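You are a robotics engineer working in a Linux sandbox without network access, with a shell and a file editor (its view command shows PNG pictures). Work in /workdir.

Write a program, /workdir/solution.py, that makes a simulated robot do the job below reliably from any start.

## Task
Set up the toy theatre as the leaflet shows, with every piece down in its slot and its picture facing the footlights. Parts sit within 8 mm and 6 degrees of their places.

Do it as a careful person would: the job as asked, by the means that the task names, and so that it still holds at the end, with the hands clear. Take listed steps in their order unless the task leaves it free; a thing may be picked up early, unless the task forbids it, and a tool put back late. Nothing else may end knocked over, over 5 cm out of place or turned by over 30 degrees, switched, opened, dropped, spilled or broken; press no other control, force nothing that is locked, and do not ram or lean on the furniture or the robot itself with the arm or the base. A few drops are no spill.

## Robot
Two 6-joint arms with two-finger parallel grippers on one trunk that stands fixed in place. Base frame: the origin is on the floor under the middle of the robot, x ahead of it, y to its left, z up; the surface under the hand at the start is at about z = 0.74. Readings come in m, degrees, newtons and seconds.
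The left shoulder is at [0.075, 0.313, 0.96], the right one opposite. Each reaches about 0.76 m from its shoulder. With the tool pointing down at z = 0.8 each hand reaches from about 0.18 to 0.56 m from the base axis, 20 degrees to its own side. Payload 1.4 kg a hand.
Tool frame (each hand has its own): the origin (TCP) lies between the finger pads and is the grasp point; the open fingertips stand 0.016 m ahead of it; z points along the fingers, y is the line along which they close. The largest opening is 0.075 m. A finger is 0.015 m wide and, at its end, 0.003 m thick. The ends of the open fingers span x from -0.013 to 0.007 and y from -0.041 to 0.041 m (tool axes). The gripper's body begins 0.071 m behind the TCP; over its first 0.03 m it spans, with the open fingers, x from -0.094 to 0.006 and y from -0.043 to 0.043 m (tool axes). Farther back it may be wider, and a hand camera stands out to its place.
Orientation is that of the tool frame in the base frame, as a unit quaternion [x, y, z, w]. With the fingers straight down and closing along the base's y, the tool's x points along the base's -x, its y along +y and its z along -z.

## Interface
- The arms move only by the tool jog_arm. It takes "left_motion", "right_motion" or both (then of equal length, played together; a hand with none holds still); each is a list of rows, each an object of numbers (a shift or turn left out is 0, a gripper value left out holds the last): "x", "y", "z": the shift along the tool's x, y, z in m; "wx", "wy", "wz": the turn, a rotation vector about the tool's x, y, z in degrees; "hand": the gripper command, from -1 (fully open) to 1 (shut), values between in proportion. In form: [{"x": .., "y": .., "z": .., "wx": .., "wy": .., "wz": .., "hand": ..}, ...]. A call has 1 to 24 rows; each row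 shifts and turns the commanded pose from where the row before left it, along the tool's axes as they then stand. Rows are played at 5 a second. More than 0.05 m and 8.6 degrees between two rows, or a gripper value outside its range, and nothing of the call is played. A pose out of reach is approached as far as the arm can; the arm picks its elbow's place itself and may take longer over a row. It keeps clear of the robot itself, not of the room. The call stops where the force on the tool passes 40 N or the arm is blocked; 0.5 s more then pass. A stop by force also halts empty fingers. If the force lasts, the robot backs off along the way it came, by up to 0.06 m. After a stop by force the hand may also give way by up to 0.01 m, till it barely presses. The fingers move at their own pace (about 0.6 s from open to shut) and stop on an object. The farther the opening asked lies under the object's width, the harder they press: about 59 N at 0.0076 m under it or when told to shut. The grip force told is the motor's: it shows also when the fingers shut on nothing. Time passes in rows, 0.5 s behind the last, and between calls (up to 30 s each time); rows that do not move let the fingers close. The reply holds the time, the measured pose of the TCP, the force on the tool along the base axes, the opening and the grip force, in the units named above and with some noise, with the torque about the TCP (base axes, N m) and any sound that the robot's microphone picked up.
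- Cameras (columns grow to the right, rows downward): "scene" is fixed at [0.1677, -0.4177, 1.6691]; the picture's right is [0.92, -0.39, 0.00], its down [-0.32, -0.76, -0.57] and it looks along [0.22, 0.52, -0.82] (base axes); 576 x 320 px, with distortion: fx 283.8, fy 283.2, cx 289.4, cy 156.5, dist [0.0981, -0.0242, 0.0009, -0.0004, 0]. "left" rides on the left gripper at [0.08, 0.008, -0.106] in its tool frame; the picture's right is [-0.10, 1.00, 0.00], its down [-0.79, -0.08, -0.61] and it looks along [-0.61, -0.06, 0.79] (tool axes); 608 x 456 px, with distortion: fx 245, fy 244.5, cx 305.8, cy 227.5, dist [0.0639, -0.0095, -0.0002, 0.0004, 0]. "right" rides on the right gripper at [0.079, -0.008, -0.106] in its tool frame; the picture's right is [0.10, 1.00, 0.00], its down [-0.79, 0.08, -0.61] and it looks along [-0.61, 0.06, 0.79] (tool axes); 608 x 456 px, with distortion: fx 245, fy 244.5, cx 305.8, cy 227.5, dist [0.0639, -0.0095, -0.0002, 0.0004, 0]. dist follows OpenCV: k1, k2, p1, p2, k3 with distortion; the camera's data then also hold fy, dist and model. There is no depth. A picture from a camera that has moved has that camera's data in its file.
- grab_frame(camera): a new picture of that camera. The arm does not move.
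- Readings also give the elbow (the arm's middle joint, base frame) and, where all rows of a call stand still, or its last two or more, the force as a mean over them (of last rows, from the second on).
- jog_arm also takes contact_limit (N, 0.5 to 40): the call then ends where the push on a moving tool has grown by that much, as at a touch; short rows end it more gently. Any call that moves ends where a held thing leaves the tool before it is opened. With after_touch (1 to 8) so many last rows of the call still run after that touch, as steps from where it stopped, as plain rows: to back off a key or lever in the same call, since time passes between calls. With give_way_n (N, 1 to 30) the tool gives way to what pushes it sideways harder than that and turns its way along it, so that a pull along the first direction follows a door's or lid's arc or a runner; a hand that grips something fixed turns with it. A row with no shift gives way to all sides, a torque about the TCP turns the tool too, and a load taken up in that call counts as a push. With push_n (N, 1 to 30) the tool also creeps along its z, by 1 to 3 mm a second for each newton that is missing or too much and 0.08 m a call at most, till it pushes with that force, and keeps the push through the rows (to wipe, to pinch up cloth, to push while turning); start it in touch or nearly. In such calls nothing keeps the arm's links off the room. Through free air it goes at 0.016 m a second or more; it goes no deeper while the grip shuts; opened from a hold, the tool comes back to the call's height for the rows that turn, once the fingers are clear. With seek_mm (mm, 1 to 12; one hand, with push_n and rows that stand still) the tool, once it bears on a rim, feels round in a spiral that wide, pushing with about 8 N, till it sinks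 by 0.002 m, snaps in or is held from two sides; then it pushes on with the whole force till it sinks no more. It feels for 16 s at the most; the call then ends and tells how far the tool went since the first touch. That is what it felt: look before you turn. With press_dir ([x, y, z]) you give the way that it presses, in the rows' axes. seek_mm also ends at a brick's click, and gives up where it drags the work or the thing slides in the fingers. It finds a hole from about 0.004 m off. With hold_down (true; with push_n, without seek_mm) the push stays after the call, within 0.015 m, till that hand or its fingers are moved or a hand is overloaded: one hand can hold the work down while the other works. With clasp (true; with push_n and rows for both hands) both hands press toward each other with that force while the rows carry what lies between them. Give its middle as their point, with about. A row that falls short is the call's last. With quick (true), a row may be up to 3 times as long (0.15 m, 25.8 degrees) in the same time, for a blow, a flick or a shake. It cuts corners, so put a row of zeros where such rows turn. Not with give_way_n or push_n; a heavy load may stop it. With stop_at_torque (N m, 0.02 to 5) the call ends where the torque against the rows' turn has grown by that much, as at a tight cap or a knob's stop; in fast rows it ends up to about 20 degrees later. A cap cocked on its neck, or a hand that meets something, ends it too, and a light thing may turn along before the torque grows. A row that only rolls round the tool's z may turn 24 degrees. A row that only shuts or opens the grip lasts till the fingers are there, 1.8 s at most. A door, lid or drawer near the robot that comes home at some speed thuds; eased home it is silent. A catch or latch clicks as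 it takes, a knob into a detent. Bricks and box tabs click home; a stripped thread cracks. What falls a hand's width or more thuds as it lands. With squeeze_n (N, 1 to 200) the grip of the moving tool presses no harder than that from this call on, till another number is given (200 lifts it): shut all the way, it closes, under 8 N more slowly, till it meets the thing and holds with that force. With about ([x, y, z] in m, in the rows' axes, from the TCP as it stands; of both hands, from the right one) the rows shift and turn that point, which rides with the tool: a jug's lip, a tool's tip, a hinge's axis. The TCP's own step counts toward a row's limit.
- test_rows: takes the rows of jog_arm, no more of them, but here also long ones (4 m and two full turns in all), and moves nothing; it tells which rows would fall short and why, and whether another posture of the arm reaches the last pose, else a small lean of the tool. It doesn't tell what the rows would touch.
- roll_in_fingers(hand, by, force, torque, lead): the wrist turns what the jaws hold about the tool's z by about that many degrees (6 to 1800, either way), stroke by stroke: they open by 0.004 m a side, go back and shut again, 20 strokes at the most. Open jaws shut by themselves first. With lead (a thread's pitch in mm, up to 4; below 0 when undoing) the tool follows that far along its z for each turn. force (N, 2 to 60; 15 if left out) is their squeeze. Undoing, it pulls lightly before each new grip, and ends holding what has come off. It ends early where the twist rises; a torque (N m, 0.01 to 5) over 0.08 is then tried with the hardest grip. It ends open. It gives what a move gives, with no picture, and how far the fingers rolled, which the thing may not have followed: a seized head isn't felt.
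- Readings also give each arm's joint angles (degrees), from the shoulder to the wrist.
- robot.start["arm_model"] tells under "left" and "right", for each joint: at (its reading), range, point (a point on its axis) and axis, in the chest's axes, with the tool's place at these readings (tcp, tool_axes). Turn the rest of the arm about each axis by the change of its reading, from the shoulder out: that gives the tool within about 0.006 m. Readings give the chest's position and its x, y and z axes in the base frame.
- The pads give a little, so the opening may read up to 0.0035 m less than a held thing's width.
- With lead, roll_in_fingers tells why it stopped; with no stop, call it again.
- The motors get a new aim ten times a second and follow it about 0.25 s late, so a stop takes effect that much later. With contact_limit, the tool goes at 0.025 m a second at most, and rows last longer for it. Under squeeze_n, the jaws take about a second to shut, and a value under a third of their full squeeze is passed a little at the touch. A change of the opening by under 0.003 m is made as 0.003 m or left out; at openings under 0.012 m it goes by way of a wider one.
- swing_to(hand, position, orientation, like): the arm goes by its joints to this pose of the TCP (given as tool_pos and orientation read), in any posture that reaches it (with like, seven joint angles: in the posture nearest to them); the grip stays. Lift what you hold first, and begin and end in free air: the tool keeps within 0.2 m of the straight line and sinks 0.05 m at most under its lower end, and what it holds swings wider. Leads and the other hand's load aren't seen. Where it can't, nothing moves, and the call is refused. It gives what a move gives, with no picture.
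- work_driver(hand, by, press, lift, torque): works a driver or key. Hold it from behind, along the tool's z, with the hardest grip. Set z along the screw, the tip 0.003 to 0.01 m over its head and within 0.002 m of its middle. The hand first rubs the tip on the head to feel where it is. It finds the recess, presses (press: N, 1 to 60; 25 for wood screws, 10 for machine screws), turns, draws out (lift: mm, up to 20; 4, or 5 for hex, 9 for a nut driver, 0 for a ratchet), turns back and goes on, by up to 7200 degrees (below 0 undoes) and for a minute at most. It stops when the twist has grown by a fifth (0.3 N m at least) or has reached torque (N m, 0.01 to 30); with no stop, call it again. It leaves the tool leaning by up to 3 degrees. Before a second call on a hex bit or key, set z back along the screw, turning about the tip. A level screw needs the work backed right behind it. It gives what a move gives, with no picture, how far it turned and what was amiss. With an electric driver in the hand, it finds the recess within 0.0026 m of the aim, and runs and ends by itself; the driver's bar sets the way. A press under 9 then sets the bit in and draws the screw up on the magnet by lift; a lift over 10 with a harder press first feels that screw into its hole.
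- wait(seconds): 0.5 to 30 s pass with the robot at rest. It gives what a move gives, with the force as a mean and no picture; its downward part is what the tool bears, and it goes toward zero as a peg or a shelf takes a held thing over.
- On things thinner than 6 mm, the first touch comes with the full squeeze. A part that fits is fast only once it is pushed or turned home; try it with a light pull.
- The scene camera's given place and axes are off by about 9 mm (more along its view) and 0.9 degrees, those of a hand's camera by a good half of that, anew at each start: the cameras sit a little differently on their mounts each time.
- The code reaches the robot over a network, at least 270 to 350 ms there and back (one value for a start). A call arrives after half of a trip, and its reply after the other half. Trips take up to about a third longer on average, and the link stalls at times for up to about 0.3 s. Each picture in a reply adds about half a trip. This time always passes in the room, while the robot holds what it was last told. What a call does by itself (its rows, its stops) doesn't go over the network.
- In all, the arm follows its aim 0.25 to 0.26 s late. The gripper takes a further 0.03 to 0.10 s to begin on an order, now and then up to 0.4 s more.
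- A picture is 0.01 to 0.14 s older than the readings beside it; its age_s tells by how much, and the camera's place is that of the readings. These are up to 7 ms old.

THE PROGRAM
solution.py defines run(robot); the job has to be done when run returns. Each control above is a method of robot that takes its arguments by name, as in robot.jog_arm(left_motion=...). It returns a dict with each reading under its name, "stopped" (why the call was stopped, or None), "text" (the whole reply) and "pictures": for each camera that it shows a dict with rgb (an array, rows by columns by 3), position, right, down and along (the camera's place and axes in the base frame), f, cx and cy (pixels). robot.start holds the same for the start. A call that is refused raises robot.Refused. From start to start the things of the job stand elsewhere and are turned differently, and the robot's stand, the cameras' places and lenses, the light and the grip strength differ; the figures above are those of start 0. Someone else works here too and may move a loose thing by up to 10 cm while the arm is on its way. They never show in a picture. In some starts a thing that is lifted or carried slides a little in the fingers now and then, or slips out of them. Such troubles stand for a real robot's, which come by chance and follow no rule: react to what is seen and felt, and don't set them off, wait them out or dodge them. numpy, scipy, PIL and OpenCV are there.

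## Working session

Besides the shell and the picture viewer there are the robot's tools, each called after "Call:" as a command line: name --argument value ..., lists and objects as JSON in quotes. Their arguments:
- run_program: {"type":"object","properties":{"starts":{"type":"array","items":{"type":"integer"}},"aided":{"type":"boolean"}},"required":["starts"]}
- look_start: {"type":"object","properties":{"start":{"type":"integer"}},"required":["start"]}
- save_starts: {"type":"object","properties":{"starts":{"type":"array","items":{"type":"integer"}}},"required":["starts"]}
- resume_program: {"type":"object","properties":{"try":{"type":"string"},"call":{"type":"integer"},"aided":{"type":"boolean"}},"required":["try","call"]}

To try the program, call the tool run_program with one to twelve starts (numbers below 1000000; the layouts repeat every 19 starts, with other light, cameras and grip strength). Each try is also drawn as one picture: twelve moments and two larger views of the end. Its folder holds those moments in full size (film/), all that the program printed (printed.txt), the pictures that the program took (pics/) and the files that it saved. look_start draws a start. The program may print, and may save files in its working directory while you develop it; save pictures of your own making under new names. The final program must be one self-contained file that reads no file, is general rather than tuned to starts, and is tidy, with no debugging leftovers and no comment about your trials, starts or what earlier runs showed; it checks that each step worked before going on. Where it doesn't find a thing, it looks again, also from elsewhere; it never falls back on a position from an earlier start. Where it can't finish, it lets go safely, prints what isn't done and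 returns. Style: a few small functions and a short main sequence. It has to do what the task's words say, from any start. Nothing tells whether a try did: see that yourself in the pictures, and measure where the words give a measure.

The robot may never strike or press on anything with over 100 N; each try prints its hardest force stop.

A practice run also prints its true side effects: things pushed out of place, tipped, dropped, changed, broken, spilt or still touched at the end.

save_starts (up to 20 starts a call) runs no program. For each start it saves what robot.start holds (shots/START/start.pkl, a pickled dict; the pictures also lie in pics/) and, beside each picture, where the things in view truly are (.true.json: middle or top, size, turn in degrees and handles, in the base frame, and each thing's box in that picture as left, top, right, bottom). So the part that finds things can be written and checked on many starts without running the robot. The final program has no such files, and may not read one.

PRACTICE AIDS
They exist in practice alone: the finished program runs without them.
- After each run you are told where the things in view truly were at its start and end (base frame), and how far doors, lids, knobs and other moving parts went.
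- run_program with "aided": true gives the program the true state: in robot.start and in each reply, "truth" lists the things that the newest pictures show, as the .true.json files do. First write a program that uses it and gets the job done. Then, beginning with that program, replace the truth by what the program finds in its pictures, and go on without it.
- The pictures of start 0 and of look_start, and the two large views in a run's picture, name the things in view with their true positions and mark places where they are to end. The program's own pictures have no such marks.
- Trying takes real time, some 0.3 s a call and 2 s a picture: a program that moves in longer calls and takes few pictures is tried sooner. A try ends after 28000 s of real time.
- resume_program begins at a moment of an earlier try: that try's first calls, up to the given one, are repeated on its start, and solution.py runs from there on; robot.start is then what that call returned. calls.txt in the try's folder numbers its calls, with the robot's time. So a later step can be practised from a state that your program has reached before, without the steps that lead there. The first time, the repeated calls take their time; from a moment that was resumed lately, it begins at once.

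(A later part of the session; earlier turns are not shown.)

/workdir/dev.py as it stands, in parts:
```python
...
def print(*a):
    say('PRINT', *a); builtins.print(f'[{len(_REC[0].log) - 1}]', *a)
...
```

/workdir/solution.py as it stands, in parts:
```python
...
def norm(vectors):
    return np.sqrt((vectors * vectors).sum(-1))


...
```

View /workdir/tmp/m.png

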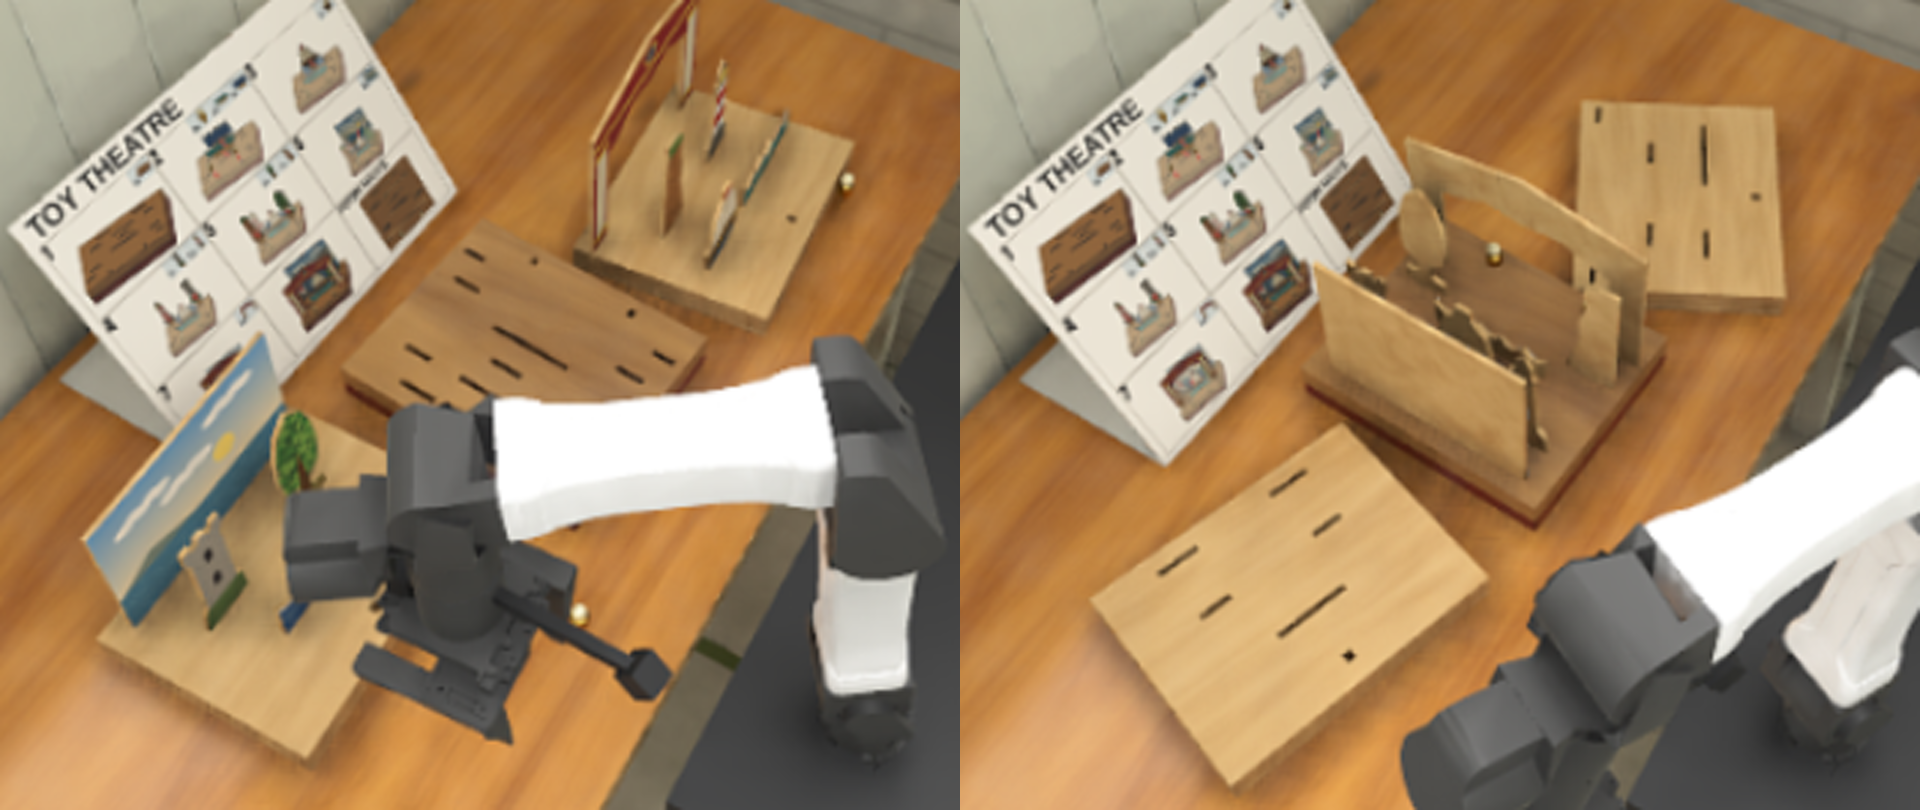

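```bash
cd /workdir && python3 - <<'E'
import cv2,numpy as np
def c(x,y,t,sx,sy):
    t=np.radians(t); return np.array([x,y])+np.array([[np.cos(t),-np.sin(t)],[np.sin(t),np.cos(t)]])@[.1375*sx,.11*sy]
L,R0,R1=(.558,.39,-88),(.432,-.202,-85),(.432,-.201,-63)
P=[((99,640),c(*L,-1,1)),((306,757),c(*L,-1,-1)),((575,248),c(*R0,-1,1)),((762,318),c(*R0,-1,-1)),((855,141),c(*R0,1,-1)),
   ((622,100),c(*R1,1,1)),((814,107),c(*R1,1,-1)),((825,297),c(*R1,-1,-1))]
a,b=np.float64([p[0] for p in P]),np.float64([p[1] for p in P]); H=cv2.findHomography(a,b)[0]
f=lambda q:cv2.perspectiveTransform(np.float64(q)[None],H)[0]
print('residual mm',(np.linalg.norm(f(a)-b,axis=1)*1000).round(1))
q=f([(131,602),(272,785),(528,578),(381,423)]); m=q.mean(0); d=q[2]+q[3]-q[0]-q[1]
print('sides',[round(np.linalg.norm(q[i]-q[i-1]),3) for i in range(4)],'moved mm',round(np.linalg.norm(m-L[:2])*1000,1),'turned',round(np.degrees(np.arctan2(d[1],d[0]))-L[2],1))
E
md5sum solution.py
```

```text
residual mm [0.1 0.5 2.  4.3 1.2 1.4 0.4 2.3]
sides [np.float64(0.278), np.float64(0.221), np.float64(0.276), np.float64(0.221)] moved mm 42.0 turned -19.7
fb6be25ec1e6655a2c9fe3bd66e494d8  solution.py
```

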